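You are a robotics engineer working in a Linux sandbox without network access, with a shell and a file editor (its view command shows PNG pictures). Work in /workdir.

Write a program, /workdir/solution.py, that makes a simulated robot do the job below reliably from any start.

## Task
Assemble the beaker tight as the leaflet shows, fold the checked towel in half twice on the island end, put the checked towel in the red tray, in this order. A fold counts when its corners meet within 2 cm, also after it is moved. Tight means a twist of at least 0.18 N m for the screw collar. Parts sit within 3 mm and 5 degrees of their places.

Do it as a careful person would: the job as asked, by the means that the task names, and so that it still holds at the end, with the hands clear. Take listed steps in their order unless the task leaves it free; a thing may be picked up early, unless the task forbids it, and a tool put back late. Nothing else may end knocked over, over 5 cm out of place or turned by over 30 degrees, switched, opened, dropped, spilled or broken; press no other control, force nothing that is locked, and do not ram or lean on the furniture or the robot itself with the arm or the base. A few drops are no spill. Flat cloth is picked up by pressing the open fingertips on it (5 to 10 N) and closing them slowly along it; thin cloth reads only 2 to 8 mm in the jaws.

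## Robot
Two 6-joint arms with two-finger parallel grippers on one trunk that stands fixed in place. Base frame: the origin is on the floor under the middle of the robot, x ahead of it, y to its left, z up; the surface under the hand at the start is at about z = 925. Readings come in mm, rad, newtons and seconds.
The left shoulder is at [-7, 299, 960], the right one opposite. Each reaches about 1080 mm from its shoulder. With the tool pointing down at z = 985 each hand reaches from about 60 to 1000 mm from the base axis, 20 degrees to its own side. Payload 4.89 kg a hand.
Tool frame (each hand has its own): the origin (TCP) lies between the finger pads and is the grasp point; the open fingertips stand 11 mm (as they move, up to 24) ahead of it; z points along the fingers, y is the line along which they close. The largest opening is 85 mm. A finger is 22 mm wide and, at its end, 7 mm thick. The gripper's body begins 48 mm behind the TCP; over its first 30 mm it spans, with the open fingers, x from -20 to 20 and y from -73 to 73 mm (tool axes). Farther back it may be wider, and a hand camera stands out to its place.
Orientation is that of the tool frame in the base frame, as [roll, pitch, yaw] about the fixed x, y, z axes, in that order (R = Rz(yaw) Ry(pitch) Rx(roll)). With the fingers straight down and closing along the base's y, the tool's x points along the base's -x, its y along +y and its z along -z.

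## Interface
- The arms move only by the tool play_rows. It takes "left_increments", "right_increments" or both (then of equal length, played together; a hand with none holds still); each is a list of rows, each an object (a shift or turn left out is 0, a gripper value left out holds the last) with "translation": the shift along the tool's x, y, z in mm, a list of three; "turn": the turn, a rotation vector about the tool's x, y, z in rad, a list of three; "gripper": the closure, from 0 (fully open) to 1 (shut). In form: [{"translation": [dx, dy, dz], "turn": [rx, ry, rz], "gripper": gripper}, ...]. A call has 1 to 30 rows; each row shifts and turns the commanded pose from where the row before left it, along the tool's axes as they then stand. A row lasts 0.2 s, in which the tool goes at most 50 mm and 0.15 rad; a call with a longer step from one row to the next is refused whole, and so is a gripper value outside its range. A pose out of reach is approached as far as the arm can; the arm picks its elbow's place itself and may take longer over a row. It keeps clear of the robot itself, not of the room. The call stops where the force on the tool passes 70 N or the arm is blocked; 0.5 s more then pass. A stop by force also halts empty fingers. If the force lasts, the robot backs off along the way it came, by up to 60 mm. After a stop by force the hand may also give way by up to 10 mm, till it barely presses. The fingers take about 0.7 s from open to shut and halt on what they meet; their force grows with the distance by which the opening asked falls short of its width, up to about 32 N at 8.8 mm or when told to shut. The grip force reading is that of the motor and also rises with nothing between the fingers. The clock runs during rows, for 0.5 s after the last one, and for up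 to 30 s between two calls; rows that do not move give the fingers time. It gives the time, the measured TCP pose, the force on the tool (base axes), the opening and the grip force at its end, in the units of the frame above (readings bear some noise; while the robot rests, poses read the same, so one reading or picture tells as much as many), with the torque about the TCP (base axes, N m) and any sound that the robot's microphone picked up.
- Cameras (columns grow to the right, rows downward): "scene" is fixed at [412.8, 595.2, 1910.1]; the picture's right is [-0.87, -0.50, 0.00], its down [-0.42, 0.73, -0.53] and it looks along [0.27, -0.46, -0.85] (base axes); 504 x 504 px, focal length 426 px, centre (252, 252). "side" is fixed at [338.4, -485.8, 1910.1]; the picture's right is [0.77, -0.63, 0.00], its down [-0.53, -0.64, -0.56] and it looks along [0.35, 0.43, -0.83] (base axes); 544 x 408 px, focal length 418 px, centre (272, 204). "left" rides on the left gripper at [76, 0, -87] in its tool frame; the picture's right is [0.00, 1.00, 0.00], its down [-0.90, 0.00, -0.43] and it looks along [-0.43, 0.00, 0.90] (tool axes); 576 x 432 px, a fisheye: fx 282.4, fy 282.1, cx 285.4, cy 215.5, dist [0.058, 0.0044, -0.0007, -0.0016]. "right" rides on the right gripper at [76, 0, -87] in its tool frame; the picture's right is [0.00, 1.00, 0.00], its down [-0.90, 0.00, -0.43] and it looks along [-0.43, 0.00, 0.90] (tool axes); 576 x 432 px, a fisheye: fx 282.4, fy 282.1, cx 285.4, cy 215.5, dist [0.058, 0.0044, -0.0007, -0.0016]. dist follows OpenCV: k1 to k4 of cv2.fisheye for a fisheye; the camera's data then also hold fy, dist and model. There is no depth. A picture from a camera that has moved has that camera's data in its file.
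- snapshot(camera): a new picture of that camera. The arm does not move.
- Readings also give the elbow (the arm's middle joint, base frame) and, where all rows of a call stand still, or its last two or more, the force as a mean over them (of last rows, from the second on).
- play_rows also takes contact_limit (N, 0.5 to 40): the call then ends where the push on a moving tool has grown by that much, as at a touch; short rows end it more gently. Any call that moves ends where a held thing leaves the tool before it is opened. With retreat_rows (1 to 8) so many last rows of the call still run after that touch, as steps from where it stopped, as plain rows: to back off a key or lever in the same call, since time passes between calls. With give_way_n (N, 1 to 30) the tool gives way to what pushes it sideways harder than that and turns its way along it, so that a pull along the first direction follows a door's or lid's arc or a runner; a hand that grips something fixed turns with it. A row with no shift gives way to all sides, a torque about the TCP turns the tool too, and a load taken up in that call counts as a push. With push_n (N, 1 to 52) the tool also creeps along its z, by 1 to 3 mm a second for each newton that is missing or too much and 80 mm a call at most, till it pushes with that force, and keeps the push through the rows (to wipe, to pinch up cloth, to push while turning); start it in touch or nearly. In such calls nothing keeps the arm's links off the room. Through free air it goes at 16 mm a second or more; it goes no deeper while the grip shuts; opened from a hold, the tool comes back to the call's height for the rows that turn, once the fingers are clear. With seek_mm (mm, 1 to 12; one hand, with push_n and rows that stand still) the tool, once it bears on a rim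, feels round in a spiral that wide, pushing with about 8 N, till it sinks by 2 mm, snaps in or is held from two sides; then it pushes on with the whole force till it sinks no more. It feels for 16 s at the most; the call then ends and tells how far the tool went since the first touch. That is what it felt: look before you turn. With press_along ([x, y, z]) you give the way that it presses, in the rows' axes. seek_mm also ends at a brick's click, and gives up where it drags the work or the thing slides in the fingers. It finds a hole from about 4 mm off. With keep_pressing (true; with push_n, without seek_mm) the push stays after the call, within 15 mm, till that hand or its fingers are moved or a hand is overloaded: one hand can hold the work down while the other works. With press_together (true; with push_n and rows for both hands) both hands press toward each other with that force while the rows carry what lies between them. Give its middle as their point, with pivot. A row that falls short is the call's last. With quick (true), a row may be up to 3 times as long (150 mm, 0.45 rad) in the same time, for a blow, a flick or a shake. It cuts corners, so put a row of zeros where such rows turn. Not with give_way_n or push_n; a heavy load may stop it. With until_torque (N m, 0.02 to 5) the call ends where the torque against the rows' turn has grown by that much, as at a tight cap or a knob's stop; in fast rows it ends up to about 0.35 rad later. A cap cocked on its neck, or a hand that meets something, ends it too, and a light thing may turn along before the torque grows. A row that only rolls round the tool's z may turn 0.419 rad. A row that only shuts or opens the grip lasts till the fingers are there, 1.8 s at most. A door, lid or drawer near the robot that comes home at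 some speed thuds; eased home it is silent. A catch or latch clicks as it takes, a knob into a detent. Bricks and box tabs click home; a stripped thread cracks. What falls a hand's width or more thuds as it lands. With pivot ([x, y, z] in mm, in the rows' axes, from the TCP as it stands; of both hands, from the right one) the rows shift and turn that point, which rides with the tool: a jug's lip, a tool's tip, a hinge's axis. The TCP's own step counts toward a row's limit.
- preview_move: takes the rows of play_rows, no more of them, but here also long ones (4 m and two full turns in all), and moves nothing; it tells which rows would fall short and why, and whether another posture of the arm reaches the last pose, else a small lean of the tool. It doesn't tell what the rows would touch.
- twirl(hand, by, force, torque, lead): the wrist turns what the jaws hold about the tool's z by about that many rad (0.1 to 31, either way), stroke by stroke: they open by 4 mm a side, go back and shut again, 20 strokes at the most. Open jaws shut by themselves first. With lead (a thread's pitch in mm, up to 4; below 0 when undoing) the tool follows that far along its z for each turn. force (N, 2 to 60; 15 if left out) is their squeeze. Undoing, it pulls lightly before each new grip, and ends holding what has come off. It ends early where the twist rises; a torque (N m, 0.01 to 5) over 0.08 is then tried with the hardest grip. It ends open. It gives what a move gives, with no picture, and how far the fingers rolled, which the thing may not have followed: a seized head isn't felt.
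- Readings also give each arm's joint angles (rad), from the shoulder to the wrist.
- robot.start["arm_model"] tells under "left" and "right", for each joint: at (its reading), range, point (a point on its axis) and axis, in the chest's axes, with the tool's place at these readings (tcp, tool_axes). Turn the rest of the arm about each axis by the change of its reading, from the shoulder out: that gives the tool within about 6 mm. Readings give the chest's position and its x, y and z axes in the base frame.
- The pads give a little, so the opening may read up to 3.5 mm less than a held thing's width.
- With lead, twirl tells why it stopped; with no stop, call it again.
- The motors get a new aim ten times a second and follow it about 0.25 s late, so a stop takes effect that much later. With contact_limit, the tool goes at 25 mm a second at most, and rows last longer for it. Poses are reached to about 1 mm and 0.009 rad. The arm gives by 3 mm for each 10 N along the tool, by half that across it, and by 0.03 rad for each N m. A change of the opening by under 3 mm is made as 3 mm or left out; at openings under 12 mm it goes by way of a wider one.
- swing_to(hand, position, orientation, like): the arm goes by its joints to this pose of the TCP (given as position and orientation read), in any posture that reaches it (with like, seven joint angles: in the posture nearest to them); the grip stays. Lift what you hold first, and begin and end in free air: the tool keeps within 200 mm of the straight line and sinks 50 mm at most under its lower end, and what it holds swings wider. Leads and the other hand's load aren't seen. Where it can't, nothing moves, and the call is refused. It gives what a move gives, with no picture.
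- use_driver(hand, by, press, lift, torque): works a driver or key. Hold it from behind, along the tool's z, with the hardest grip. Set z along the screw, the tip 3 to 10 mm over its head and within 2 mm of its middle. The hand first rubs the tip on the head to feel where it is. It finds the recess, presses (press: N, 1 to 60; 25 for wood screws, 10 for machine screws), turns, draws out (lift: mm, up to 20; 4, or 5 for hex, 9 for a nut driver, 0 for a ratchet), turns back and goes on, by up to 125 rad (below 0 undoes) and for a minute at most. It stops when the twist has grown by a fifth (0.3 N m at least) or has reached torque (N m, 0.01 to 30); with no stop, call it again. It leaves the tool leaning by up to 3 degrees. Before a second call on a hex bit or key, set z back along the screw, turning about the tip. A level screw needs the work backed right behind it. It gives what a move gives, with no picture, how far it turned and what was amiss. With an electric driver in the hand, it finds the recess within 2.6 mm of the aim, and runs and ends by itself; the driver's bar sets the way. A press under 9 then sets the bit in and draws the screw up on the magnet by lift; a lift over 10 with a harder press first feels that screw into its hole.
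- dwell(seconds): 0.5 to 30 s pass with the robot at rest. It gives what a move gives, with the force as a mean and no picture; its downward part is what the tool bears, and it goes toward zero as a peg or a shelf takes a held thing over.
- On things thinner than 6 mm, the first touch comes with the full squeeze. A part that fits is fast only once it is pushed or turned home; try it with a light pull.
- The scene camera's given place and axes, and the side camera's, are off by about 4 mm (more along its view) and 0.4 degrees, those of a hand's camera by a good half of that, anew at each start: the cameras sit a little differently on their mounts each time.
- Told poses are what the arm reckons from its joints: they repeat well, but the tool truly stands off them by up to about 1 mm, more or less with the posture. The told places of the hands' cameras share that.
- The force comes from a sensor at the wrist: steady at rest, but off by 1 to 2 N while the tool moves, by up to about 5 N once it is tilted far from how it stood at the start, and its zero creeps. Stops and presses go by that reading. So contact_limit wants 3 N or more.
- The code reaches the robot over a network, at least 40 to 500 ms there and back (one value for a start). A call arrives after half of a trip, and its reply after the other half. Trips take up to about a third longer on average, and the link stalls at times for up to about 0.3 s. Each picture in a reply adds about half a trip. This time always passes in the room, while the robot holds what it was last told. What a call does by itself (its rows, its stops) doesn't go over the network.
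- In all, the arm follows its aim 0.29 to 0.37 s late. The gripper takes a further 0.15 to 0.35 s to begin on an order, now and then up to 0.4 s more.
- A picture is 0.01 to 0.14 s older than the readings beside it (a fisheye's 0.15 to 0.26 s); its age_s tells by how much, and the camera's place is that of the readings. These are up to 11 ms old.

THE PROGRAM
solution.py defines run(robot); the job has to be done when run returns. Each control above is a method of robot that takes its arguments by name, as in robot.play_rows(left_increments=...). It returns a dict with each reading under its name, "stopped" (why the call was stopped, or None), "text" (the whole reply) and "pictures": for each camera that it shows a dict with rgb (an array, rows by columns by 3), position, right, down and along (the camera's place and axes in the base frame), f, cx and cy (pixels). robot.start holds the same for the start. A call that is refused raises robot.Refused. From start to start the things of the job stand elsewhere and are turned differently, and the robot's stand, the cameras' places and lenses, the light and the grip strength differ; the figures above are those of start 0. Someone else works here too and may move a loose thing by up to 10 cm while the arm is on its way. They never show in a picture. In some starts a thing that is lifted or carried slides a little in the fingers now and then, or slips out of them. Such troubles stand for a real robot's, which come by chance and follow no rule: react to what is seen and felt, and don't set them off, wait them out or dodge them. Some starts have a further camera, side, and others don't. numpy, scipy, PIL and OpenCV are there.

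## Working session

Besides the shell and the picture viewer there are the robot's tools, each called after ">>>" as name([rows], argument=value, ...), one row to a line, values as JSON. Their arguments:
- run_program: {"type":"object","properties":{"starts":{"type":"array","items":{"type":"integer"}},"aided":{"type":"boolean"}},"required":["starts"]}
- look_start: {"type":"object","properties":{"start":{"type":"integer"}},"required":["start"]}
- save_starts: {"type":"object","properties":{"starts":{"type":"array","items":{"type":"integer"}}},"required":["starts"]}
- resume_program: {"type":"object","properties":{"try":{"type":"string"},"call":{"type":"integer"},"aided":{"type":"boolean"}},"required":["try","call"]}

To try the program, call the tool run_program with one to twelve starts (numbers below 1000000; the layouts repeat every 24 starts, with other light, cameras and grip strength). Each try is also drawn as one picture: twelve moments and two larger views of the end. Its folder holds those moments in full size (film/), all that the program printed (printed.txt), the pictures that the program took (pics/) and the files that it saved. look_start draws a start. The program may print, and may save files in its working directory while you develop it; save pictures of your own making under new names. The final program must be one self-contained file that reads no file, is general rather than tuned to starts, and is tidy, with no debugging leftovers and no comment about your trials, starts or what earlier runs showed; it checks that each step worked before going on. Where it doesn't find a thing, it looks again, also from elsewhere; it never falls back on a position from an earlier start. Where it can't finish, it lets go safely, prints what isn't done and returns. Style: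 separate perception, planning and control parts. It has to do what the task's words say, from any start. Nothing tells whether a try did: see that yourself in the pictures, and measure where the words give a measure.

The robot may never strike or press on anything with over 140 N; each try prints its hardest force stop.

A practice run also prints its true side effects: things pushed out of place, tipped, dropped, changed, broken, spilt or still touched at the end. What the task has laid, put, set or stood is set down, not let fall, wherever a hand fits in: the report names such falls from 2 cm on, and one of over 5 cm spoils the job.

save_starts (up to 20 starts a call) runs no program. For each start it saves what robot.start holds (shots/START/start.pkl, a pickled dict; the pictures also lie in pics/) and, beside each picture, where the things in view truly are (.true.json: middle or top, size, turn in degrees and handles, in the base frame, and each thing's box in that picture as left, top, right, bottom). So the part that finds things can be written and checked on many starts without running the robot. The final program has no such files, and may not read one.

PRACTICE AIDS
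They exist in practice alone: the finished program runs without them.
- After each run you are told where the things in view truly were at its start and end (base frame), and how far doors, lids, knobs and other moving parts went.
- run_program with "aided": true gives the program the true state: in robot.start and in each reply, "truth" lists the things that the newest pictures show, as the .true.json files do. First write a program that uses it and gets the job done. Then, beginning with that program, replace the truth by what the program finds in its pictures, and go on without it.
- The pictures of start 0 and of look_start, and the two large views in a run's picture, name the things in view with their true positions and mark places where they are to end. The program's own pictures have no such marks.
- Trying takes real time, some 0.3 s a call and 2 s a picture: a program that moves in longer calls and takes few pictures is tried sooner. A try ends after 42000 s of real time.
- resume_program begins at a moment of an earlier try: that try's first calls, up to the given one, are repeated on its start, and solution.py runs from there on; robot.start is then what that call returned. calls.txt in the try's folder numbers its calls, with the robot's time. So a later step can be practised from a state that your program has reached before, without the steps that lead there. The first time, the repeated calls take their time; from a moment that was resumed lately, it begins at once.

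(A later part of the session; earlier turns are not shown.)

>>> run_program(starts=[228,229,230,231,232,233,234,235,236,237,238,239])

```text
start 228: the program ran to its end; ended at 978 s after 461 calls; force stops 0; side effects: none; picture: runs/101_start228/film.png
truly, at the start (base frame, mm): beaker cup middle [610.0, -238.0, 990.0], turned -64.0 degrees; handle ring middle [816.0, -221.0, 953.0], turned 48.0 degrees; spout middle [774.0, -411.0, 952.0], turned -62.0 degrees; screw collar middle [607.0, -341.0, 948.0], turned -59.0 degrees; spout cover middle [706.0, -308.0, 959.0], turned 176.0 degrees; checked towel middle [724.0, 72.0, 926.0], its own corners [[577.0, 278.0, 926.0], [572.0, -133.0, 926.0], [872.0, -136.0, 926.0], [874.0, 275.0, 926.0]], 100% lying open; island end top [640.0, -62.0, 925.0], turned -90.0 degrees; tray top [663.0, 391.0, 929.0], turned -90.0 degrees; orange t-shirt middle [661.0, -539.0, 955.0], its own corners (two of the hem, then the upper outer ends) [[629.0, -550.0, 934.0], [655.0, -557.0, 926.0], [719.0, -625.0, 926.0], [634.0, -439.0, 927.0]], the middle of its top edge [705.0, -522.0, 927.0], 21% lying open; drying board middle [720.0, -280.0, 957.0], turned -97.0 degrees
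truly, at the end (base frame, mm): beaker cup middle [444.0, -383.0, 978.0], turned -75.0 degrees; handle ring middle [443.0, -383.0, 993.0], turned -15.0 degrees; spout middle [443.0, -383.0, 1044.0], turned -79.0 degrees; screw collar middle [444.0, -383.0, 1030.0], turned 109.0 degrees; spout cover middle [444.0, -383.0, 1056.0], turned 153.0 degrees; checked towel middle [359.0, 5.0, 929.0], its own corners [[240.0, 12.0, 921.0], [235.0, 9.0, 922.0], [236.0, 8.0, 931.0], [241.0, 11.0, 920.0]], 27% lying open; island end top [640.0, -62.0, 925.0], turned -90.0 degrees; tray top [663.0, 391.0, 929.0], turned -90.0 degrees; red tray middle [663.0, 391.0, 942.0], turned -90.0 degrees
truly, parts that move: island top drawer slides from 0 (shut) to 428 (open) mm: 0 at the start, 0 to 0 on the way, 0 at the end; island second drawer slides from 0 (shut) to 428 (open) mm: 0 at the start, 0 to 0 on the way, 0 at the end
Not done: the towel is not folded twice and in the tray (the towel or the tray is not to be seen).

start 229: the program ran to its end; ended at 732 s after 397 calls; force stops 0; side effects: none; picture: runs/101_start229/film.png
truly, at the start (base frame, mm): beaker cup middle [678.0, -209.0, 990.0], turned -101.0 degrees; handle ring middle [876.0, -207.0, 958.0], turned 98.0 degrees; spout middle [810.0, -350.0, 957.0], turned -159.0 degrees; screw collar middle [615.0, -290.0, 948.0], turned 25.0 degrees; spout cover middle [728.0, -300.0, 959.0], turned 170.0 degrees; checked towel middle [750.0, 63.0, 926.0], its own corners [[601.0, 268.0, 926.0], [600.0, -144.0, 926.0], [900.0, -144.0, 926.0], [898.0, 267.0, 926.0]], 100% lying open; island end top [690.0, -62.0, 925.0], turned -90.0 degrees; tray top [689.0, 390.0, 929.0], turned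 -86.0 degrees
truly, at the end (base frame, mm): beaker cup middle [483.0, -378.0, 978.0], turned -108.0 degrees; handle ring middle [482.0, -379.0, 993.0], turned 170.0 degrees; spout middle [482.0, -379.0, 1044.0], turned -161.0 degrees; screw collar middle [483.0, -378.0, 1030.0], turned 176.0 degrees; spout cover middle [483.0, -378.0, 1056.0], turned 168.0 degrees; checked towel middle [670.0, 400.0, 932.0], its own corners [[570.0, 465.0, 931.0], [571.0, 463.0, 933.0], [573.0, 461.0, 937.0], [572.0, 468.0, 930.0]], 26% lying open; island end top [690.0, -62.0, 925.0], turned -90.0 degrees; tray top [689.0, 390.0, 929.0], turned -86.0 degrees; red tray middle [689.0, 390.0, 942.0], turned -86.0 degrees; orange t-shirt middle [711.0, -539.0, 955.0], its own corners (two of the hem, then the upper outer ends) [[679.0, -550.0, 934.0], [705.0, -557.0, 926.0], [769.0, -625.0, 926.0], [684.0, -439.0, 927.0]], the middle of its top edge [755.0, -522.0, 927.0], 21% lying open
truly, parts that move: island top drawer slides from 0 (shut) to 428 (open) mm: 0 at the start, 0 to 0 on the way, 0 at the end; island second drawer slides from 0 (shut) to 428 (open) mm: 0 at the start, 0 to 0 on the way, 0 at the end

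start 230: the program ran to its end; ended at 809 s after 430 calls; force stops 0; side effects: none; picture: runs/101_start230/film.png
truly, at the start (base frame, mm): beaker cup middle [562.0, -316.0, 990.0], turned -51.0 degrees; handle ring middle [829.0, -229.0, 959.0], turned -75.0 degrees; spout middle [690.0, -291.0, 957.0], turned -50.0 degrees; screw collar middle [572.0, -426.0, 948.0], turned -73.0 degrees; spout cover middle [683.0, -408.0, 959.0], turned 60.0 degrees; checked towel middle [700.0, 13.0, 926.0], its own corners [[551.0, 218.0, 926.0], [550.0, -194.0, 926.0], [850.0, -194.0, 926.0], [848.0, 217.0, 926.0]], 100% lying open; island end top [640.0, -112.0, 925.0], turned -90.0 degrees; tray top [581.0, 348.0, 929.0], turned -87.0 degrees
truly, at the end (base frame, mm): beaker cup middle [431.0, -461.0, 978.0], turned -51.0 degrees; handle ring middle [431.0, -461.0, 993.0], turned 170.0 degrees; spout middle [431.0, -461.0, 1044.0], turned -61.0 degrees; screw collar middle [431.0, -461.0, 1030.0], turned 96.0 degrees; spout cover middle [431.0, -461.0, 1056.0], turned 60.0 degrees; checked towel middle [569.0, 357.0, 932.0], its own corners [[467.0, 422.0, 932.0], [471.0, 420.0, 933.0], [471.0, 420.0, 941.0], [467.0, 422.0, 930.0]], 26% lying open; island end top [640.0, -112.0, 925.0], turned -90.0 degrees; tray top [581.0, 348.0, 929.0], turned -87.0 degrees; red tray middle [581.0, 348.0, 942.0], turned -87.0 degrees; orange t-shirt middle [661.0, -589.0, 955.0], its own corners (two of the hem, then the upper outer ends) [[629.0, -600.0, 934.0], [655.0, -607.0, 926.0], [719.0, -675.0, 926.0], [634.0, -489.0, 927.0]], the middle of its top edge [705.0, -572.0, 927.0], 21% lying open; drying board middle [702.0, -330.0, 957.0],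 turned -86.0 degrees

start 231: the program ran to its end; ended at 920 s after 442 calls; force stops 0; side effects: none; picture: runs/101_start231/film.png
truly, at the start (base frame, mm): beaker cup middle [677.0, -374.0, 990.0], turned -51.0 degrees; handle ring middle [872.0, -432.0, 941.0], turned -87.0 degrees; spout middle [860.0, -302.0, 951.0], turned -96.0 degrees; screw collar middle [560.0, -458.0, 948.0], turned 105.0 degrees; spout cover middle [695.0, -466.0, 959.0], turned 135.0 degrees; checked towel middle [730.0, -34.0, 926.0], its own corners [[600.0, 184.0, 926.0], [562.0, -226.0, 926.0], [860.0, -253.0, 926.0], [896.0, 156.0, 926.0]], 100% lying open; island end top [640.0, -162.0, 925.0], turned -90.0 degrees; tray top [725.0, 301.0, 929.0], turned -94.0 degrees
truly, at the end (base frame, mm): beaker cup middle [424.0, -491.0, 978.0], turned -46.0 degrees; handle ring middle [424.0, -491.0, 993.0], turned 1.0 degrees; spout middle [510.0, -361.0, 940.0], turned 109.0 degrees; screw collar middle [409.0, -251.0, 936.0], turned 127.0 degrees; spout cover middle [695.0, -466.0, 959.0], turned 135.0 degrees; checked towel middle [715.0, 309.0, 932.0], its own corners [[625.0, 388.0, 932.0], [623.0, 385.0, 932.0], [624.0, 383.0, 940.0], [625.0, 390.0, 930.0]], 26% lying open; island end top [640.0, -162.0, 925.0], turned -90.0 degrees; tray top [725.0, 301.0, 929.0], turned -94.0 degrees; red tray middle [725.0, 301.0, 942.0], turned -94.0 degrees; beaker leaflet middle [1007.0, 178.0, 1058.0], turned -90.0 degrees; drying board middle [690.0, -374.0, 957.0], turned -90.0 degrees; orange t-shirt middle [661.0, -639.0, 955.0], its own corners (two of the hem, then the upper outer ends) [[629.0, -650.0, 934.0], [655.0, -657.0, 926.0], [719.0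, -725.0, 926.0], [634.0, -539.0, 927.0]], the middle of its top edge [705.0, -622.0, 927.0], 21% lying open
truly, parts that move: island top drawer slides from 0 (shut) to 428 (open) mm: 0 at the start, 0 to 0 on the way, 0 at the end; island second drawer slides from 0 (shut) to 428 (open) mm: 0 at the start, 0 to 0 on the way, 0 at the end
Not done: the beaker is not assembled (the spout cannot be taken as it lies).

start 232: the program ran to its end; ended at 840 s after 452 calls; force stops 0; side effects: none; picture: runs/101_start232/film.png
truly, at the start (base frame, mm): beaker cup middle [675.0, -226.0, 990.0], turned -78.0 degrees; handle ring middle [955.0, -295.0, 945.0], turned 106.0 degrees; spout middle [792.0, -205.0, 957.0], turned 160.0 degrees; screw collar middle [660.0, -339.0, 948.0], turned -67.0 degrees; spout cover middle [812.0, -310.0, 959.0], turned 106.0 degrees; checked towel middle [768.0, 71.0, 926.0], its own corners [[618.0, 276.0, 926.0], [619.0, -136.0, 926.0], [919.0, -135.0, 926.0], [916.0, 276.0, 926.0]], 99% lying open; island end top [740.0, -62.0, 925.0], turned -90.0 degrees; tray top [737.0, 411.0, 929.0], turned -92.0 degrees
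truly, at the end (base frame, mm): beaker cup middle [529.0, -427.0, 978.0], turned -84.0 degrees; handle ring middle [530.0, -427.0, 993.0], turned -5.0 degrees; spout middle [529.0, -427.0, 1044.0], turned 154.0 degrees; screw collar middle [529.0, -427.0, 1030.0], turned 95.0 degrees; spout cover middle [529.0, -427.0, 1056.0], turned 106.0 degrees; checked towel middle [724.0, 423.0, 932.0], its own corners [[631.0, 497.0, 931.0], [630.0, 495.0, 933.0], [631.0, 492.0, 937.0], [632.0, 499.0, 930.0]], 27% lying open; island end top [740.0, -62.0, 925.0], turned -90.0 degrees; tray top [737.0, 411.0, 929.0], turned -92.0 degrees; red tray middle [737.0, 411.0, 942.0], turned -92.0 degrees
truly, parts that move: island top drawer slides from 0 (shut) to 428 (open) mm: 0 at the start, 0 to 0 on the way, 0 at the end; island second drawer slides from 0 (shut) to 428 (open) mm: 0 at the start, 0 to 0 on the way, 0 at the end

start 233: the program ran to its end; ended at 979 s after 427 calls; force stops 0; side effects: none; picture: runs/101_start233/film.png
truly, at the start (base frame, mm): beaker cup middle [759.0, -458.0, 990.0], turned 101.0 degrees; handle ring middle [819.0, -325.0, 958.0], turned -74.0 degrees; spout middle [576.0, -348.0, 957.0], turned 150.0 degrees; screw collar middle [586.0, -490.0, 948.0], turned 76.0 degrees; spout cover middle [676.0, -326.0, 959.0], turned 110.0 degrees; checked towel middle [700.0, -37.0, 926.0], its own corners [[551.0, 168.0, 926.0], [550.0, -244.0, 926.0], [850.0, -244.0, 926.0], [848.0, 167.0, 926.0]], 100% lying open; island end top [640.0, -162.0, 925.0], turned -90.0 degrees; tray top [658.0, 308.0, 929.0], turned -89.0 degrees; orange t-shirt middle [661.0, -639.0, 955.0], its own corners (two of the hem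, then the upper outer ends) [[629.0, -650.0, 934.0], [655.0, -657.0, 926.0], [719.0, -725.0, 926.0], [634.0, -539.0, 927.0]], the middle of its top edge [705.0, -622.0, 927.0], 21% lying open; drying board middle [687.0, -395.0, 957.0], turned -97.0 degrees
truly, at the end (base frame, mm): beaker cup middle [415.0, -497.0, 978.0], turned 74.0 degrees; handle ring middle [415.0, -497.0, 993.0], turned 176.0 degrees; spout middle [415.0, -497.0, 1044.0], turned 148.0 degrees; screw collar middle [415.0, -497.0, 1030.0], turned -109.0 degrees; spout cover middle [415.0, -497.0, 1056.0], turned 107.0 degrees; checked towel middle [646.0, 316.0, 932.0], its own corners [[550.0, 387.0, 931.0], [548.0, 384.0, 932.0], [550.0, 383.0, 937.0], [552.0, 389.0, 930.0]], 27% lying open; island end top [640.0, -162.0, 925.0], turned -90.0 degrees; tray top [658.0, 308.0, 929.0], turned -89.0 degrees; red tray middle [658.0, 308.0, 942.0], turned -89.0 degrees; drying board middle [687.0, -395.0, 957.0], turned -97.0 degrees; beaker leaflet middle [987.0, 188.0, 1058.0], turned -87.0 degrees; orange t-shirt middle [661.0, -639.0, 955.0], its own corners (two of the hem, then the upper outer ends) [[629.0, -650.0, 934.0], [655.0, -657.0, 926.0], [719.0, -725.0, 926.0], [634.0, -539.0, 927.0]], the middle of its top edge [705.0, -622.0, 927.0], 21% lying open
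truly, parts that move: island top drawer slides from 0 (shut) to 428 (open) mm: 0 at the start, 0 to 0 on the way, 0 at the end; island second drawer slides from 0 (shut) to 428 (open) mm: 0 at the start, 0 to 0 on the way, 0 at the end

start 234: the program ran to its end; ended at 948 s after 440 calls; force stops 0; side effects: none; picture: runs/101_start234/film.png
truly, at the start (base frame, mm): beaker cup middle [608.0, -342.0, 990.0], turned -35.0 degrees; handle ring middle [791.0, -292.0, 946.0], turned 63.0 degrees; spout middle [693.0, -397.0, 957.0], turned 102.0 degrees; screw collar middle [599.0, -433.0, 946.0], turned -97.0 degrees; spout cover middle [782.0, -466.0, 959.0], turned 118.0 degrees; checked towel middle [750.0, -87.0, 926.0], its own corners [[601.0, 118.0, 926.0], [600.0, -294.0, 926.0], [900.0, -294.0, 926.0], [898.0, 117.0, 926.0]], 100% lying open; island end top [690.0, -212.0, 925.0], turned -90.0 degrees; tray top [756.0, 248.0, 929.0], turned -94.0 degrees
truly, at the end (base frame, mm): beaker cup middle [501.0, -557.0, 978.0], turned -34.0 degrees; handle ring middle [500.0, -556.0, 993.0], turned 1.0 degrees; spout middle [500.0, -557.0, 1044.0], turned 100.0 degrees; screw collar middle [501.0, -557.0, 1030.0], turned 61.0 degrees; spout cover middle [501.0, -557.0, 1056.0], turned 116.0 degrees; checked towel middle [743.0, 257.0, 932.0], its own corners [[651.0, 333.0, 932.0], [649.0, 330.0, 933.0], [653.0, 331.0, 941.0], [651.0, 334.0, 930.0]], 26% lying open; island end top [690.0, -212.0, 925.0], turned -90.0 degrees; tray top [756.0, 248.0, 929.0], turned -94.0 degrees; red tray middle [756.0, 248.0, 942.0], turned -94.0 degrees; beaker leaflet middle [1037.0, 152.0, 1058.0], turned -86.0 degrees
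truly, parts that move: island top drawer slides from 0 (shut) to 428 (open) mm: 0 at the start, 0 to 0 on the way, 0 at the end; island second drawer slides from 0 (shut) to 428 (open) mm: 0 at the start, 0 to 0 on the way, 0 at the end

start 235: the program ran to its end; ended at 734 s after 397 calls; force stops 0; side effects: none; picture: runs/101_start235/film.png
truly, at the start (base frame, mm): beaker cup middle [699.0, -302.0, 990.0], turned -170.0 degrees; handle ring middle [919.0, -283.0, 958.0], turned -53.0 degrees; spout middle [776.0, -317.0, 957.0], turned -7.0 degrees; screw collar middle [586.0, -420.0, 944.0], turned -117.0 degrees; spout cover middle [793.0, -401.0, 959.0], turned 107.0 degrees; checked towel middle [713.0, 23.0, 926.0], its own corners [[563.0, 227.0, 926.0], [564.0, -184.0, 926.0], [864.0, -183.0, 926.0], [861.0, 228.0, 926.0]], 100% lying open; island end top [690.0, -113.0, 925.0], turned -90.0 degrees; tray top [725.0, 353.0, 929.0], turned -83.0 degrees; drying board middle [750.0, -333.0, 957.0], turned -91.0 degrees
truly, at the end (base frame, mm): beaker cup middle [468.0, -495.0, 978.0], turned 177.0 degrees; handle ring middle [468.0, -494.0, 993.0], turned 168.0 degrees; spout middle [468.0, -495.0, 1044.0], turned -22.0 degrees; screw collar middle [468.0, -495.0, 1030.0], turned 138.0 degrees; spout cover middle [468.0, -495.0, 1056.0], turned 107.0 degrees; checked towel middle [705.0, 359.0, 932.0], its own corners [[600.0, 418.0, 932.0], [604.0, 419.0, 933.0], [604.0, 417.0, 940.0], [602.0, 419.0, 930.0]], 26% lying open; island end top [690.0, -113.0, 925.0], turned -90.0 degrees; tray top [725.0, 353.0, 929.0], turned -84.0 degrees; red tray middle [725.0, 353.0, 942.0], turned -84.0 degrees; beaker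 leaflet middle [1027.0, 232.0, 1058.0], turned -88.0 degrees; orange t-shirt middle [711.0, -589.0, 955.0], its own corners (two of the hem, then the upper outer ends) [[679.0, -600.0, 934.0], [705.0, -607.0, 926.0], [769.0, -675.0, 926.0], [684.0, -489.0, 927.0]], the middle of its top edge [755.0, -572.0, 927.0], 21% lying open
truly, parts that move: island top drawer slides from 0 (shut) to 428 (open) mm: 0 at the start, 0 to 0 on the way, 0 at the end; island second drawer slides from 0 (shut) to 428 (open) mm: 0 at the start, 0 to 0 on the way, 0 at the end

start 236: the program ran to its end; ended at 894 s after 417 calls; force stops 0; side effects: none; picture: runs/101_start236/film.png
truly, at the start (base frame, mm): beaker cup middle [599.0, -288.0, 990.0], turned 98.0 degrees; handle ring middle [852.0, -294.0, 958.0], turned 163.0 degrees; spout middle [699.0, -322.0, 957.0], turned -175.0 degrees; screw collar middle [591.0, -371.0, 948.0], turned -15.0 degrees; spout cover middle [717.0, -444.0, 959.0], turned -160.0 degrees; checked towel middle [736.0, 24.0, 926.0], its own corners [[588.0, 230.0, 926.0], [584.0, -181.0, 926.0], [884.0, -184.0, 926.0], [886.0, 227.0, 926.0]], 100% lying open; island end top [690.0, -113.0, 925.0], turned -90.0 degrees; tray top [773.0, 347.0, 929.0], turned -94.0 degrees; drying board middle [714.0, -343.0, 957.0], turned -97.0 degrees
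truly, at the end (base frame, mm): beaker cup middle [437.0, -442.0, 978.0], turned 97.0 degrees; handle ring middle [437.0, -443.0, 993.0], turned -2.0 degrees; spout middle [437.0, -443.0, 1044.0], turned -178.0 degrees; screw collar middle [437.0, -442.0, 1030.0], turned 158.0 degrees; spout cover middle [437.0, -442.0, 1056.0], turned 175.0 degrees; checked towel middle [758.0, 356.0, 932.0], its own corners [[664.0, 427.0, 932.0], [666.0, 431.0, 932.0], [666.0, 428.0, 935.0], [662.0, 428.0, 930.0]], 26% lying open; island end top [690.0, -113.0, 925.0], turned -90.0 degrees; tray top [773.0, 347.0, 929.0], turned -94.0 degrees; red tray middle [773.0, 347.0, 942.0], turned -94.0 degrees; beaker leaflet middle [1068.0, 260.0, 1058.0], turned -95.0 degrees; drying board middle [714.0, -343.0, 957.0], turned -97.0 degrees; orange t-shirt middle [711.0, -589.0, 955.0], its own corners (two of the hem, then the upper outer ends) [[679.0, -600.0, 934.0], [705.0, -607.0, 926.0], [769.0, -675.0, 926.0], [684.0, -489.0, 927.0]], the middle of its top edge [755.0, -572.0, 927.0], 21% lying open

start 237: the program ran to its end; ended at 834 s after 402 calls; force stops 0; side effects: none; picture: runs/101_start237/film.png
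truly, at the start (base frame, mm): beaker cup middle [618.0, -287.0, 990.0], turned -164.0 degrees; handle ring middle [834.0, -228.0, 959.0], turned 88.0 degrees; spout middle [724.0, -227.0, 957.0], turned 52.0 degrees; screw collar middle [646.0, -369.0, 948.0], turned 89.0 degrees; spout cover middle [753.0, -416.0, 959.0], turned -136.0 degrees; checked towel middle [700.0, 13.0, 926.0], its own corners [[551.0, 217.0, 926.0], [550.0, -194.0, 926.0], [850.0, -194.0, 926.0], [848.0, 217.0, 926.0]], 100% lying open; island end top [640.0, -113.0, 925.0], turned -90.0 degrees; tray top [718.0, 330.0, 929.0], turned -91.0 degrees; drying board middle [709.0, -320.0, 957.0], turned -94.0 degrees; orange t-shirt middle [661.0, -589.0, 955.0], its own corners (two of the hem, then the upper outer ends) [[629.0, -600.0, 934.0], [655.0, -607.0, 926.0], [719.0, -675.0, 926.0], [634.0, -489.0, 927.0]], the middle of its top edge [705.0, -572.0, 927.0], 21% lying open
truly, at the end (base frame, mm): beaker cup middle [439.0, -429.0, 978.0], turned -171.0 degrees; handle ring middle [439.0, -429.0, 993.0], turned -6.0 degrees; spout middle [439.0, -429.0, 1044.0], turned 46.0 degrees; screw collar middle [439.0, -429.0, 1030.0], turned -120.0 degrees; spout cover middle [439.0, -429.0, 1056.0], turned -136.0 degrees; checked towel middle [701.0, 340.0, 932.0], its own corners [[607.0, 413.0, 931.0], [607.0, 411.0, 933.0], [611.0, 412.0, 941.0], [608.0, 415.0, 930.0]], 26% lying open; island end top [640.0, -113.0, 925.0], turned -90.0 degrees; tray top [718.0, 330.0, 929.0], turned -91.0 degrees; red tray middle [718.0, 330.0, 942.0], turned -91.0 degrees; beaker leaflet middle [997.0, 256.0, 1058.0], turned -93.0 degrees; orange t-shirt middle [661.0, -589.0, 955.0], its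 own corners (two of the hem, then the upper outer ends) [[629.0, -600.0, 934.0], [655.0, -607.0, 926.0], [719.0, -675.0, 926.0], [634.0, -489.0, 927.0]], the middle of its top edge [705.0, -572.0, 927.0], 21% lying open; drying board middle [709.0, -320.0, 957.0], turned -94.0 degrees
truly, parts that move: island top drawer slides from 0 (shut) to 428 (open) mm: 0 at the start, 0 to 0 on the way, 0 at the end; island second drawer slides from 0 (shut) to 428 (open) mm: 0 at the start, 0 to 0 on the way, 0 at the end

start 238: the program ran to its end; ended at 788 s after 394 calls; force stops 0; side effects: none; picture: runs/101_start238/film.png
truly, at the start (base frame, mm): beaker cup middle [691.0, -332.0, 990.0], turned -86.0 degrees; handle ring middle [868.0, -489.0, 964.0], turned 11.0 degrees; spout middle [791.0, -357.0, 957.0], turned 84.0 degrees; screw collar middle [642.0, -473.0, 948.0], turned -128.0 degrees; spout cover middle [743.0, -434.0, 959.0], turned 180.0 degrees; checked towel middle [759.0, -33.0, 926.0], its own corners [[627.0, 184.0, 926.0], [592.0, -226.0, 926.0], [890.0, -252.0, 926.0], [924.0, 158.0, 926.0]], 100% lying open; island end top [740.0, -162.0, 925.0], turned -90.0 degrees; tray top [771.0, 304.0, 929.0], turned -83.0 degrees; drying board middle [769.0, -396.0, 957.0], turned -86.0 degrees; orange t-shirt middle [761.0, -639.0, 955.0], its own corners (two of the hem, then the upper outer ends) [[729.0, -650.0, 934.0], [755.0, -657.0, 926.0], [819.0, -725.0, 926.0], [734.0, -539.0, 927.0]], the middle of its top edge [805.0, -622.0, 927.0], 21% lying open
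truly, at the end (base frame, mm): beaker cup middle [513.0, -525.0, 978.0], turned -93.0 degrees; handle ring middle [513.0, -526.0, 993.0], turned 172.0 degrees; spout middle [514.0, -525.0, 1044.0], turned 76.0 degrees; screw collar middle [513.0, -525.0, 1030.0], turned 55.0 degrees; spout cover middle [513.0, -525.0, 1056.0], turned 174.0 degrees; checked towel middle [753.0, 317.0, 932.0], its own corners [[648.0, 373.0, 932.0], [649.0, 374.0, 933.0], [651.0, 373.0, 941.0], [648.0, 375.0, 930.0]], 26% lying open; island end top [740.0, -162.0, 925.0], turned -90.0 degrees; tray top [771.0, 306.0, 929.0], turned -83.0 degrees; red tray middle [771.0, 306.0, 942.0], turned -83.0 degrees; beaker leaflet middle [1091.0, 186.0, 1058.0], turned -90.0 degrees
truly, parts that move: island top drawer slides from 0 (shut) to 428 (open) mm: 0 at the start, 0 to 0 on the way, 0 at the end; island second drawer slides from 0 (shut) to 428 (open) mm: 0 at the start, 0 to 0 on the way, 0 at the end

start 239: the program ran to its end; ended at 929 s after 395 calls; force stops 0; side effects: none; picture: runs/101_start239/film.png
truly, at the start (base frame, mm): beaker cup middle [727.0, -328.0, 990.0], turned -98.0 degrees; handle ring middle [904.0, -488.0, 958.0], turned 93.0 degrees; spout middle [874.0, -332.0, 957.0], turned 99.0 degrees; screw collar middle [629.0, -436.0, 948.0], turned -55.0 degrees; spout cover middle [774.0, -453.0, 959.0], turned 32.0 degrees; checked towel middle [750.0, -87.0, 926.0], its own corners [[601.0, 117.0, 926.0], [600.0, -294.0, 926.0], [900.0, -294.0, 926.0], [898.0, 117.0, 926.0]], 100% lying open; island end top [690.0, -212.0, 925.0], turned -90.0 degrees; tray top [754.0, 248.0, 929.0], turned -95.0 degrees; red tray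 middle [754.0, 248.0, 942.0], turned -95.0 degrees
truly, at the end (base frame, mm): beaker cup middle [480.0, -530.0, 978.0], turned -104.0 degrees; handle ring middle [479.0, -529.0, 993.0], turned 174.0 degrees; spout middle [480.0, -529.0, 1044.0], turned 91.0 degrees; screw collar middle [480.0, -530.0, 1030.0], turned 96.0 degrees; spout cover middle [480.0, -530.0, 1056.0], turned 37.0 degrees; checked towel middle [741.0, 256.0, 932.0], its own corners [[649.0, 332.0, 932.0], [650.0, 332.0, 933.0], [650.0, 330.0, 941.0], [649.0, 333.0, 930.0]], 26% lying open; island end top [690.0, -212.0, 925.0], turned -90.0 degrees; tray top [754.0, 248.0, 929.0], turned -95.0 degrees; red tray middle [754.0, 248.0, 942.0], turned -95.0 degrees; beaker leaflet middle [1044.0, 136.0, 1058.0], turned -85.0 degrees
truly, parts that move: island top drawer slides from 0 (shut) to 428 (open) mm: 0 at the start, 0 to 0 on the way, 0 at the end; island second drawer slides from 0 (shut) to 428 (open) mm: 0 at the start, 0 to 0 on the way, 0 at the end
```

View /workdir/runs/101_start228/film.png

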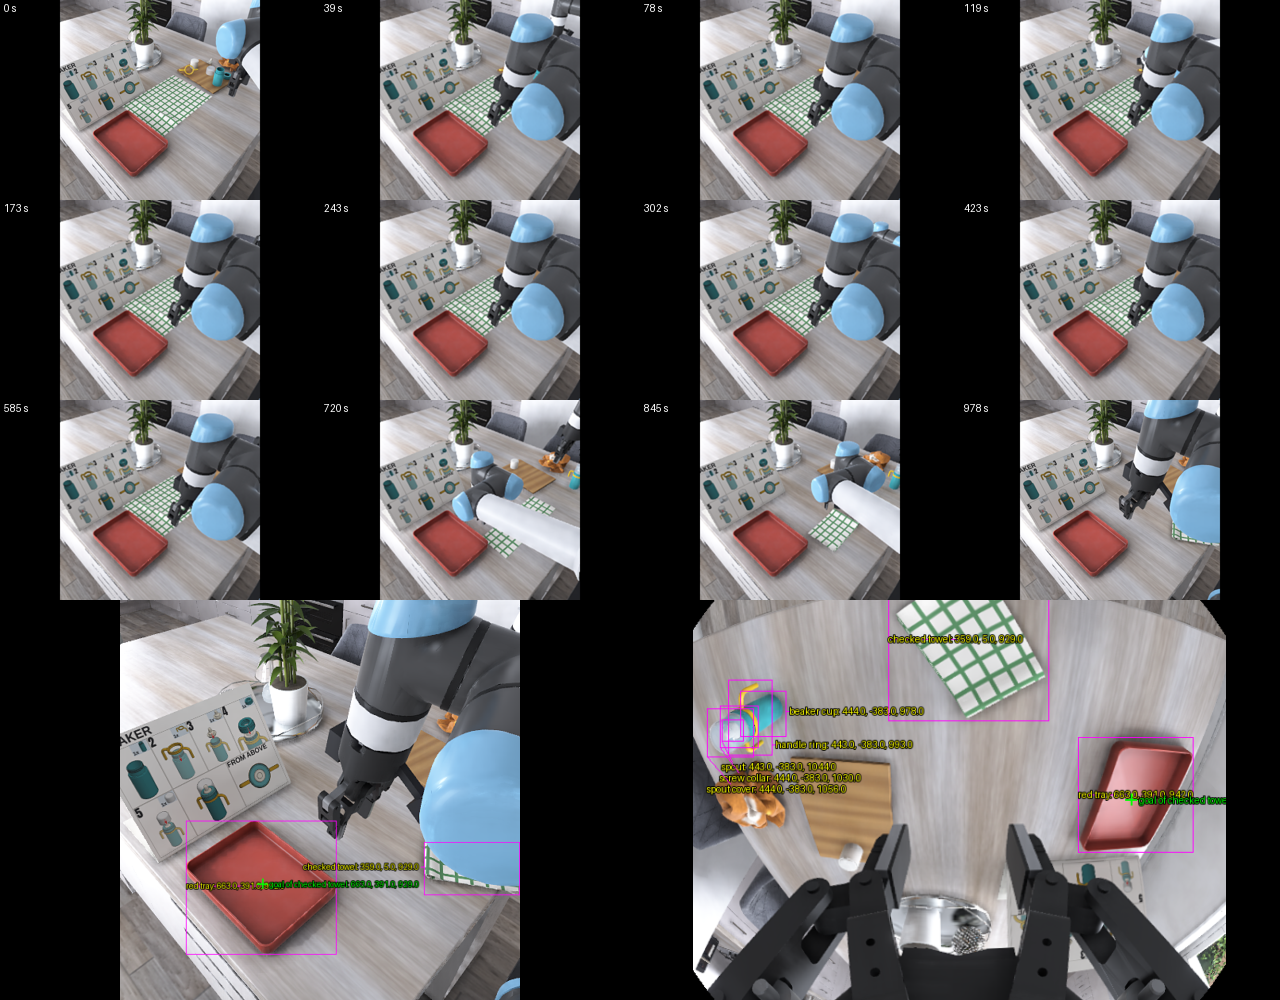

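View /workdir/runs/101_start231/film.png

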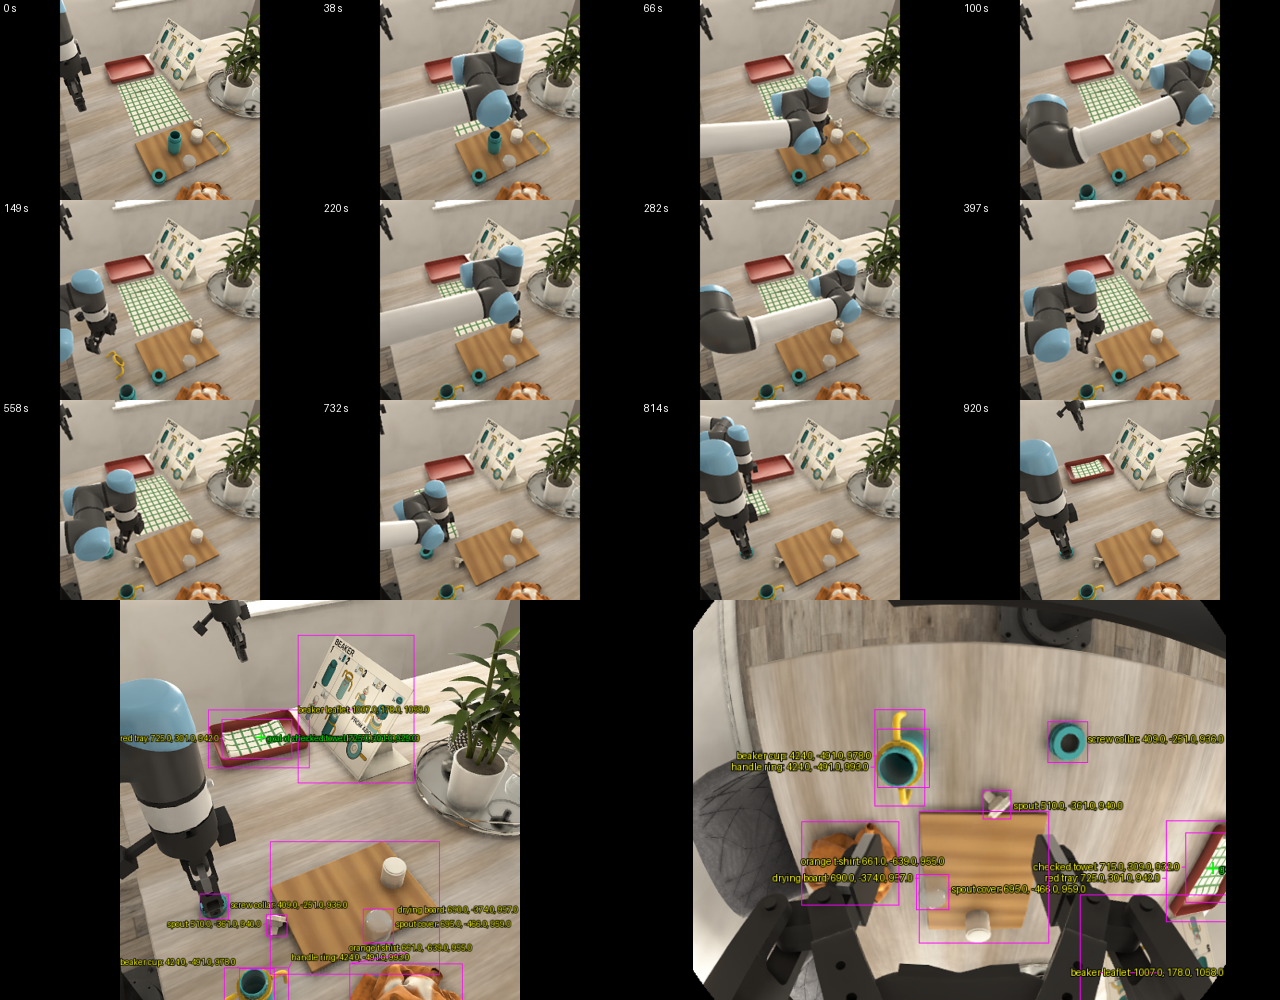

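```bash
cd /workdir && cat dev/src/c2_folds.py dev/src/d2_towel.py
```

```text
def tips_at(point, height, inward, side, lean=0.0):
    """The tool pose with the shut fingertips at a height over a point, closing along inward.

    The camera is on the left (side 1) or the right (side -1) as seen along inward; a lean lowers the outer finger.
    """
    left = np.cross(Z, inward)
    R = turned(-lean * left) @ np.c_[side * left, np.cross(-Z, side * left), -Z]
    return Pose(at_height(point, TABLE + height) - tip_ahead(0) * R[:, 2], R)


@dataclass
class Pinch:
    """Where a hand takes the towel: by an edge, so far along it from a corner, with the outer finger just outside."""
    corner: np.ndarray
    inward: np.ndarray
    along: np.ndarray
    inset: float
    side: int
    opening: float
    layers: int

    def __post_init__(self):
        self.thickness = 0.5 + 0.6 * self.layers

    @property
    def taken(self):
        """How much cloth lies between the fingers."""
        return self.opening - 4

    @property
    def point(self):
        return self.corner + self.inset * self.along + self.taken * self.inward

    def pose(self, height, ahead=0.0):
        return tips_at(self.point + ahead * self.inward, height, self.inward, self.side)

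    def astride(self, height, opening=None):
        """The pose with the inner fingertip over the point, and the outer one lower by the cloth's thickness."""
        opening = opening or self.opening
        R = tips_at(self.point, 0, self.inward, self.side, self.thickness / max(opening, 30)).R
        inner = R @ [0, np.sign(R[:, 1] @ self.inward) * opening / 2, tip_ahead(self.opening)]
        return Pose(at_height(self.point, TABLE + height) - inner, R)


def rising(length):
    """The first half of a fold's arc as (way, height) pairs, for so long a run of cloth from the fingers."""
    return length * np.array([(0.04, 0.19), (0.22, 0.36), (0.5, 0.444)])


def landing(length, height):
    """The second half of the arc, the way counted from its end."""
    return [(-0.225 * length, 0.265 * length), (-15, height + 18), (0, height)]


def spreading(place, outward, opening):
    """The tool pose with one fingertip on the island at a place, and the other one an opening farther out."""
    return tips_at(place + opening / 2 * outward, tip_ahead(opening) - tip_ahead(0), outward, 1)


STACK_DIAGONAL = norm(TOWEL_SIZE) / 2
OVERHANG = 40.0


def edge_place(centre, edge):
    """Where the folded towel's middle is to lie, so that a corner stands out over the island's edge."""
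    return np.array([edge + STACK_DIAGONAL / 2 - OVERHANG, np.clip(centre[1], -60, 5), TABLE])


def sliding(start, goal, turn):
    """Tool poses that take the folded towel from one place to another; it is turned before it nears the edge."""
    between = goal + min(max(start[0] - goal[0], 0), 60) * X
    poses = []
    for a, b, yaws in ((start, between, (-turn / 2, turn / 2)), (between, goal, (turn / 2, turn / 2))):
        count = int(max(norm(b - a) / 9, abs(yaws[1] - yaws[0]) / 0.08)) + 2
        poses += [Pose(at_height(place, TABLE + tip_ahead(WIDEST)), pointing_down(yaw))
                  for place, yaw in zip(np.linspace(a, b, count), np.linspace(*yaws, count))]
    return poses


def by_faces(tip, yaw, pitch, opening=0.0):
    """The tool pose with the lower fingertip at a place, and the fingers pitched forward, one over the other."""
    R = pointing_down(yaw, pitch) @ turned(-np.pi / 2 * Z)
    return Pose(tip - R @ [0, -np.sign(R[:, 1] @ heading(yaw)) * opening / 2, tip_ahead(opening)], R)


class Transfer:
    """The way of the folded towel into the tray. It hangs by its four corners, and is laid down along its diagonal."""

    LIFTING = [(0, 0.13, 0.96), (0.3, 0.62, 0.7), (0.7, 1.0, 0.35), (0.85, 1.3, 0.35)]
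    LAYING = [(1, 1.3, 0.35), (1, 1.07, 0.35), (0.845, 0.94, 0.35),
              (0.44, 0.64, 0.47), (0.1, 0.29, 0.47), (0, 0.055, 0.47)]

    def __init__(self, hold, corner):
        self.hold, self.inset = hold, norm((hold - corner)[:2])
        self.length = STACK_DIAGONAL - self.inset

    def poses(self, stages, foot, yaw, arm):
        """Tool poses for stages of a way, a height (both as shares of the hanging length) and a least pitch."""
        poses = []
        for way, height, pitch in stages:
            tip = at_height(foot, TABLE) + self.length * (way * heading(yaw) + height * Z)
            options = [by_faces(tip, yaw, more) for more in np.arange(pitch, 1.3, 0.1)]
            poses.append(next((pose for pose in options if arm.solve(pose, 0.08) is not None), None))
        if None in poses:
            raise Trouble('a place for the towel is out of reach')
        return poses

    def lifting(self, arm):
        return self.poses(self.LIFTING, self.hold, 0.0, arm)

    def laying(self, tray, arm):
        along = long_axis(tray)
        yaw = np.arctan2(along[1], along[0]) - np.arctan2(*TOWEL_SIZE)
        foot = tray.centre - (STACK_DIAGONAL / 2 - self.inset) * heading(yaw) + 5 * along
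        return self.poses(self.LAYING, foot, yaw + 0.06, arm)


class Folder:
    """Folds the towel and lays it in the tray."""

    # The least and the most that the fingers read with so many layers properly pinched.
    READINGS = {1: (0.8, 9.5), 2: (3.8, 9.5)}

    def __init__(self, rig, scene):
        self.rig, self.scene = rig, scene
        self.around = np.array([720.0, 50, TABLE])
        self.loose_way = X + Y
        self.edge = None

    def finish(self):
        """Look at the towel and do the step that it calls for, till it lies folded in the tray."""
        steps, margin = {0: self.fold_away, 1: self.fold_across, 2: self.lay_in_tray}, 11
        for _ in range(10):
            towel, tray = self.survey(), self.scene.tray
            if towel.folds == 2 and tray.outside(towel.corners).max() < -margin:
                return
            try:
                if tray.outside(towel.centre) < 0:
                    self.centre_in_tray(towel)
                    margin = 2
                else:
                    steps[towel.folds](towel)
            except Trouble:
                self.put_back()
        raise Trouble('the towel does not get folded and into the tray')

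    def go(self, hand, goal, step=45.0):
        if hand.pose.p[2] < TABLE + 110:
            hand.rise(TABLE + 120 - hand.pose.p[2])
        hand.go(goal, self.scene.obstacles(), step=step, least=TABLE + 120)

    def park(self, hand):
        self.go(hand, Pose(at_height(hand.arm.points[0] + 340 * X, 1230), pointing_down()))

    def stand_clear(self):
        for hand in (self.rig.left, self.rig.right):
            if hand.pose.p[2] < TABLE + 250:
                self.park(hand)

    def look_at(self, target):
        """Look down on a place with the nearer hand, once the other one is out of its way."""
        hand, other = sorted((self.rig.left, self.rig.right), key=lambda one: norm(one.arm.points[0] - target))
        goal = looking_at(at_height(target, TABLE), 0, 400, hand.mount, hand.arm, 0.2, 0.36)
        if abs(other.pose.p[1] - goal.p[1]) < 300 or (other.pose.p - goal.p)[1] * other.arm.points[0][1] < 0:
            self.park(other)
        self.go(hand, goal)
        return hand.look()

    def survey(self):
        """Look from above, from elsewhere if need be, and give the towel's outline; the tray is noted too."""
        for shift in (0 * X, -120 * X, 100 * X, 200 * Y, -200 * Y):
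            middle = np.clip(self.around + shift, [450, -250, 0], [820, 300, TABLE])
            views = [self.look_at(middle + aside * Y) for aside in (-170, 170)]
            self.scene.tray = find_tray(views) or self.scene.tray
            towel = find_towel(views)
            if towel and self.scene.tray and self.scene.tray.outside(towel.centre) < 0:
                towel = find_towel([self.look_at(self.scene.tray.centre)], rises=[11])
            if towel:
                self.around = towel.centre
                if towel.whole and towel.folds is not None and self.scene.tray:
                    return towel
        raise Trouble('the towel lies crumpled' if towel and towel.whole else 'the towel or the tray is not to be seen')

    def carry(self, ways, step, readings=(0.8, 20)):
        """Take hands with cloth in them through lists of poses; their fingers have to read within these bounds."""
        if not self.rig.follow(ways, step) or not all(readings[0] < hand.opening < readings[1] for hand in ways):
            raise Trouble('the fingers do not hold the towel well')

    def pinch(self, pinches):
        """Press the open fingertips on the towel's edge, and slowly close the outer one toward the inner one."""
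        rig = self.rig
        for hand, pinch in pinches.items():
            hand.set_opening(pinch.opening)
            self.go(hand, pinch.astride(100))
        rig.follow({hand: [pinch.astride(35)] for hand, pinch in pinches.items()}, 20)
        for hand, pinch in pinches.items():
            seen = find_corner([hand.look()], pinch.corner, (pinch.inward, pinch.along), (110, 130))
            if seen is None:
                raise Trouble('the towel is not where it was')
            pinch.corner = seen + (pinch.corner - seen) @ pinch.along * pinch.along
        for height in (24, 20):
            rig.follow({hand: [pinch.astride(height)] for hand, pinch in pinches.items()}, 8)
        unloaded = {hand: hand.tipping(pinch.inward) for hand, pinch in pinches.items()}
        rig.follow({hand: [pinch.astride(6 + pinch.thickness)] for hand, pinch in pinches.items()}, 8)
        rig.play({hand: [STILL] * 8 for hand in pinches}, push_n=10)
        self.balance(pinches, unloaded)
        for _ in range(3):
            if rig.play({hand: self.closing(pinch, hand.opening) for hand, pinch in pinches.items()}, push_n=10):
                break
        rig.set_openings(pinches, 0)

    def balance(self, pinches, unloaded):
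        """Lean the hands till both fingertips bear: the inner one on the cloth, the outer one on the island."""
        for _ in range(4):
            excess = {hand: hand.tipping(pinch.inward) - unloaded[hand] + 1 for hand, pinch in pinches.items()}
            if max(map(abs, excess.values())) < 3:
                return
            rows = {}
            for hand, pinch in pinches.items():
                before = pinch.astride(0)
                pinch.thickness += np.clip(0.08 * excess[hand], -0.7, 0.7)
                rows[hand] = rows_along([before, pinch.astride(0)]) + [STILL] * 4
            self.rig.play(rows, push_n=10)

    @staticmethod
    def closing(pinch, opening):
        openings = np.linspace(max(min(opening, pinch.opening), 12), 12, int((pinch.opening - 12) / 3.3) + 1)
        rows = rows_along([pinch.astride(0, width) for width in np.r_[openings, 5]])
        return [dict(row, gripper=closure(width)) for row, width in zip(rows, np.r_[openings[1:], 0])] + [STILL] * 3

    def let_go(self, strokes):
        """Open the fingers, stroke the end of the cloth out with them, and press it flat."""
        rig = self.rig
        rig.set_openings(strokes, 30)
        rig.follow({hand: [hand.pose.shifted(stroke)] for hand, stroke in strokes.items()}, 8)
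        rig.play({hand: [STILL] * 7 for hand in strokes}, push_n=7)
        rig.follow({hand: [hand.pose.shifted(100 * Z)] for hand in strokes}, 15)

    def put_back(self):
        """Lower what the fingers still hold, and open them."""
        for hand in (self.rig.left, self.rig.right):
            if 0.8 < hand.opening < 20:
                hand.move(hand.pose.shifted((TABLE + 40 - hand.pose.p[2]) * Z), step=10, contact_limit=5)
            hand.set_opening(50)
            hand.rise(60)

    def fold(self, pinches, length, drag):
        """Pinch an edge, draw the towel straight, and lay that edge on the opposite one.

        Gives the places where the corners meet; there are none if the hold was poor and had to be given up.
        """
        self.pinch(pinches)
        first = next(iter(pinches.values()))
        inward, run = first.inward, length - first.taken + 2
        low, spread, down = 10 + 12 * first.layers, 4 * (len(pinches) - 1), 4 + 4 * first.layers
        for pinch in pinches.values():
            pinch.corner = pinch.corner - spread * pinch.along
        for ahead, height in ((-10, low + 6), (-drag, low)):
            try:
                self.carry({hand: [pinch.pose(height, ahead)] for hand, pinch in pinches.items()}, 9,
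                           self.READINGS[first.layers])
            except Trouble:
                self.rig.follow({hand: [pinch.pose(down, ahead)] for hand, pinch in pinches.items()}, 8)
                self.let_go({hand: -pinch.taken * inward for hand, pinch in pinches.items()})
                return []
        self.around = self.around + (length / 4 - drag) * inward
        self.carry({hand: [pinch.pose(height, ahead - drag) for ahead, height in rising(run)]
                    for hand, pinch in pinches.items()}, 12)
        views, corners, ends = [hand.look() for hand in pinches], [], {}
        for hand, pinch in pinches.items():
            start = pinch.point - drag * inward
            supposed = start + run * inward - pinch.inset * pinch.along
            seen = find_corner(views, supposed, (-inward, pinch.along), (run / 2 - 40, 140))
            corners.append(supposed if seen is None else seen)
            end = corners[-1] + pinch.inset * pinch.along
            ends[hand] = end - (length + 2 - (end - start) @ inward) * inward
        self.carry({hand: [tips_at(ends[hand] + ahead * inward, height, inward, pinch.side)
                           for ahead, height in landing(run, down)] for hand, pinch in pinches.items()}, 9)
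        self.let_go({hand: (pinch.taken + 11) * inward - 1.5 * spread * pinch.along for hand, pinch in pinches.items()})
        return corners

    def fold_away(self, towel):
        """The first fold: the near edge onto the far one, after the towel is drawn out from beside the board."""
        inward, corners = towel.forward, towel.corners
        pinches = {self.rig.right: Pinch(corners[0], inward, towel.leftward, 18, -1, 46, 1),
                   self.rig.left: Pinch(corners[3], inward, -towel.leftward, 18, 1, 46, 1)}
        beside = (corners[1] - self.scene.board.corners[3]) @ inward
        drag = np.clip(min(beside + 15, corners[[0, 3], 0].min() - 270), 50, 300)
        self.fold(pinches, towel.size[0], drag)

    def fold_across(self, towel):
        """The second fold: the right end onto the left one, after that is drawn clear of the tray."""
        corners = towel.corners
        hand, other = sorted((self.rig.left, self.rig.right),
                             key=lambda one: norm((corners - one.arm.points[0])[:, :2]).max())
        self.park(other)
        pinch = Pinch(corners[1], towel.leftward, -towel.forward, towel.size[0] / 2 - 5, 1, 50, 2)
        self.loose_way = corners[2] - towel.centre - towel.size[1] / 4 * towel.leftward
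        for corner in self.fold({hand: pinch}, towel.size[1], 70):
            self.smooth(hand, corner, pinch.inward, pinch.along)

    def smooth(self, hand, corner, outward, along):
        """Press the fingertips on the top layer, and spread them: one holds it, one strokes it out to the corner."""
        openings = np.linspace(14, 72, 15)
        poses = [spreading(corner + 25 * along - 75 * outward, outward, width) for width in openings]
        hand.set_opening(openings[0])
        self.go(hand, poses[0].shifted(60 * Z))
        hand.move(poses[0].shifted(14 * Z), step=8)
        hand.press(5, 8)
        rows = [dict(row, gripper=closure(width)) for row, width in zip(rows_along(poses), openings[1:])]
        hand.play(rows + [STILL] * 2, push_n=5)
        hand.rise(100)

    def locate_edge(self):
        """Look at the island's edge from two places; what lies below the top shifts between them."""
        hand, views = self.rig.left, []
        for x, z in ((440, 1200), (540, 1070), (400, 1100), (600, 1180)):
            self.go(hand, Pose(np.array([x, 0.0, z]), pointing_down(np.pi / 2)))
            views.append(hand.look())
            self.edge = len(views) > 1 and find_edge(views[-2:])
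            if self.edge:
                return
        raise Trouble('the edge of the island is not to be seen')

    def slide(self, poses):
        """Press the open fingertips on the folded towel, and move it over the top with them."""
        hand = self.rig.left
        hand.set_opening(WIDEST)
        self.go(hand, poses[0].shifted(130 * Z))
        hand.move(poses[0].shifted(45 * Z), step=25)
        hand.move(poses[0].shifted(15 * Z), step=10)
        hand.play([STILL] * 9, push_n=7)
        hand.play(rows_along(poses) + [STILL] * 2, push_n=7)
        hand.rise(130)

    def bring_to_edge(self, towel):
        """Slide the folded towel till its four corners stand out over the island's edge, and give their place."""
        hand, centre, corner = self.rig.left, towel.centre, towel.corner_toward(self.loose_way)
        hand.set_opening(WIDEST)
        if not self.edge:
            self.locate_edge()
        for _ in range(6):
            turn = rotvec(turn_onto(corner - centre, -X))[2]
            poses = sliding(centre, edge_place(centre, self.edge), turn)
            if abs(turn) > 0.5:
                self.go(hand, poses[0].shifted(130 * Z))
            view = hand.look()
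            towel = find_towel([view], rises=[8])
            if not towel or towel.folds != 2:
                break
            centre, corner = towel.centre, towel.corner_toward(self.loose_way)
            edge = find_edge([view])
            self.edge = edge if edge and abs(edge - self.edge) < 8 else self.edge
            self.around, self.loose_way = centre, corner - centre
            turn, goal = rotvec(turn_onto(corner - centre, -X))[2], edge_place(centre, self.edge)
            if abs(turn) < 0.15 and abs(self.edge - corner[0] - OVERHANG) < 6 and abs(goal[1] - centre[1]) < 15:
                return corner
            self.slide(sliding(centre, goal, turn))
            centre, corner, self.loose_way = goal, goal - STACK_DIAGONAL / 2 * X, -X
            self.around = centre
            self.go(hand, Pose(goal + [-30, -40, 170], pointing_down(np.pi / 2)))
        raise Trouble('the towel does not come to the edge')

    def take_by_faces(self, corner):
        """Raise the lower fingertip under the corners, and close the upper one on them. Gives the place of the hold."""
        hand, pitch = self.rig.left, Transfer.LIFTING[0][2]
        hold = np.array([self.edge - 3, corner[1], TABLE + 2])
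        before, under = (by_faces(hold + offset, 0, pitch, WIDEST) for offset in ([-62, 0, -32], [0, 0, -44]))
        hand.set_opening(WIDEST)
        self.go(hand, before.shifted(100 * Z))
        hand.move(before, step=15)
        hand.trim(before)
        if hand.move(under, by_faces(hold, 0, pitch, WIDEST), step=5, contact_limit=10):
            openings = np.r_[np.linspace(WIDEST, 12, 14), 5]
            rows = rows_along([by_faces(hold, 0, pitch, width) for width in openings])
            hand.play([dict(row, gripper=closure(width)) for row, width in zip(rows, openings[1:])] + [STILL] * 3)
            hand.set_opening(0)
            if 3.5 < hand.opening < 10:
                return hold
        hand.set_opening(max(hand.opening, 30))
        hand.move(hand.pose.shifted(-75 * X), step=8)
        raise Trouble('the fingers have missed the corners')

    def lay_in_tray(self, towel):
        """Take the folded towel by its four corners and lay it lengthwise in the tray."""
        hand, scene = self.rig.left, self.scene
        self.park(self.rig.right)
        corner = self.bring_to_edge(towel)
        transfer = Transfer(self.take_by_faces(corner), corner)
        lifting = transfer.lifting(hand.arm)
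        self.carry({hand: lifting[:1]}, 8)
        self.carry({hand: lifting[1:]}, 14)
        for _ in range(3):
            poses, known = transfer.laying(scene.tray, hand.arm), scene.tray
            hand.travel(poses[0], poses[0].p[2], 18)
            scene.tray = find_tray([hand.look()], -long_axis(known)) or known
            if norm(scene.tray.centre - known.centre) < 12:
                break
        self.around, self.loose_way = scene.tray.centre, at_height(poses[-1].p - poses[0].p, 0)
        self.carry({hand: poses[1:]}, 10)
        hand.set_opening(16)
        hand.move(backed_off(hand.pose, 45), step=6)
        hand.rise(100)

    def centre_in_tray(self, towel):
        tray = self.scene.tray
        turn = rotvec(turn_onto(long_axis(towel), long_axis(tray)))[2]
        self.slide(sliding(towel.centre, at_height(tray.centre, towel.centre[2]), turn))
```

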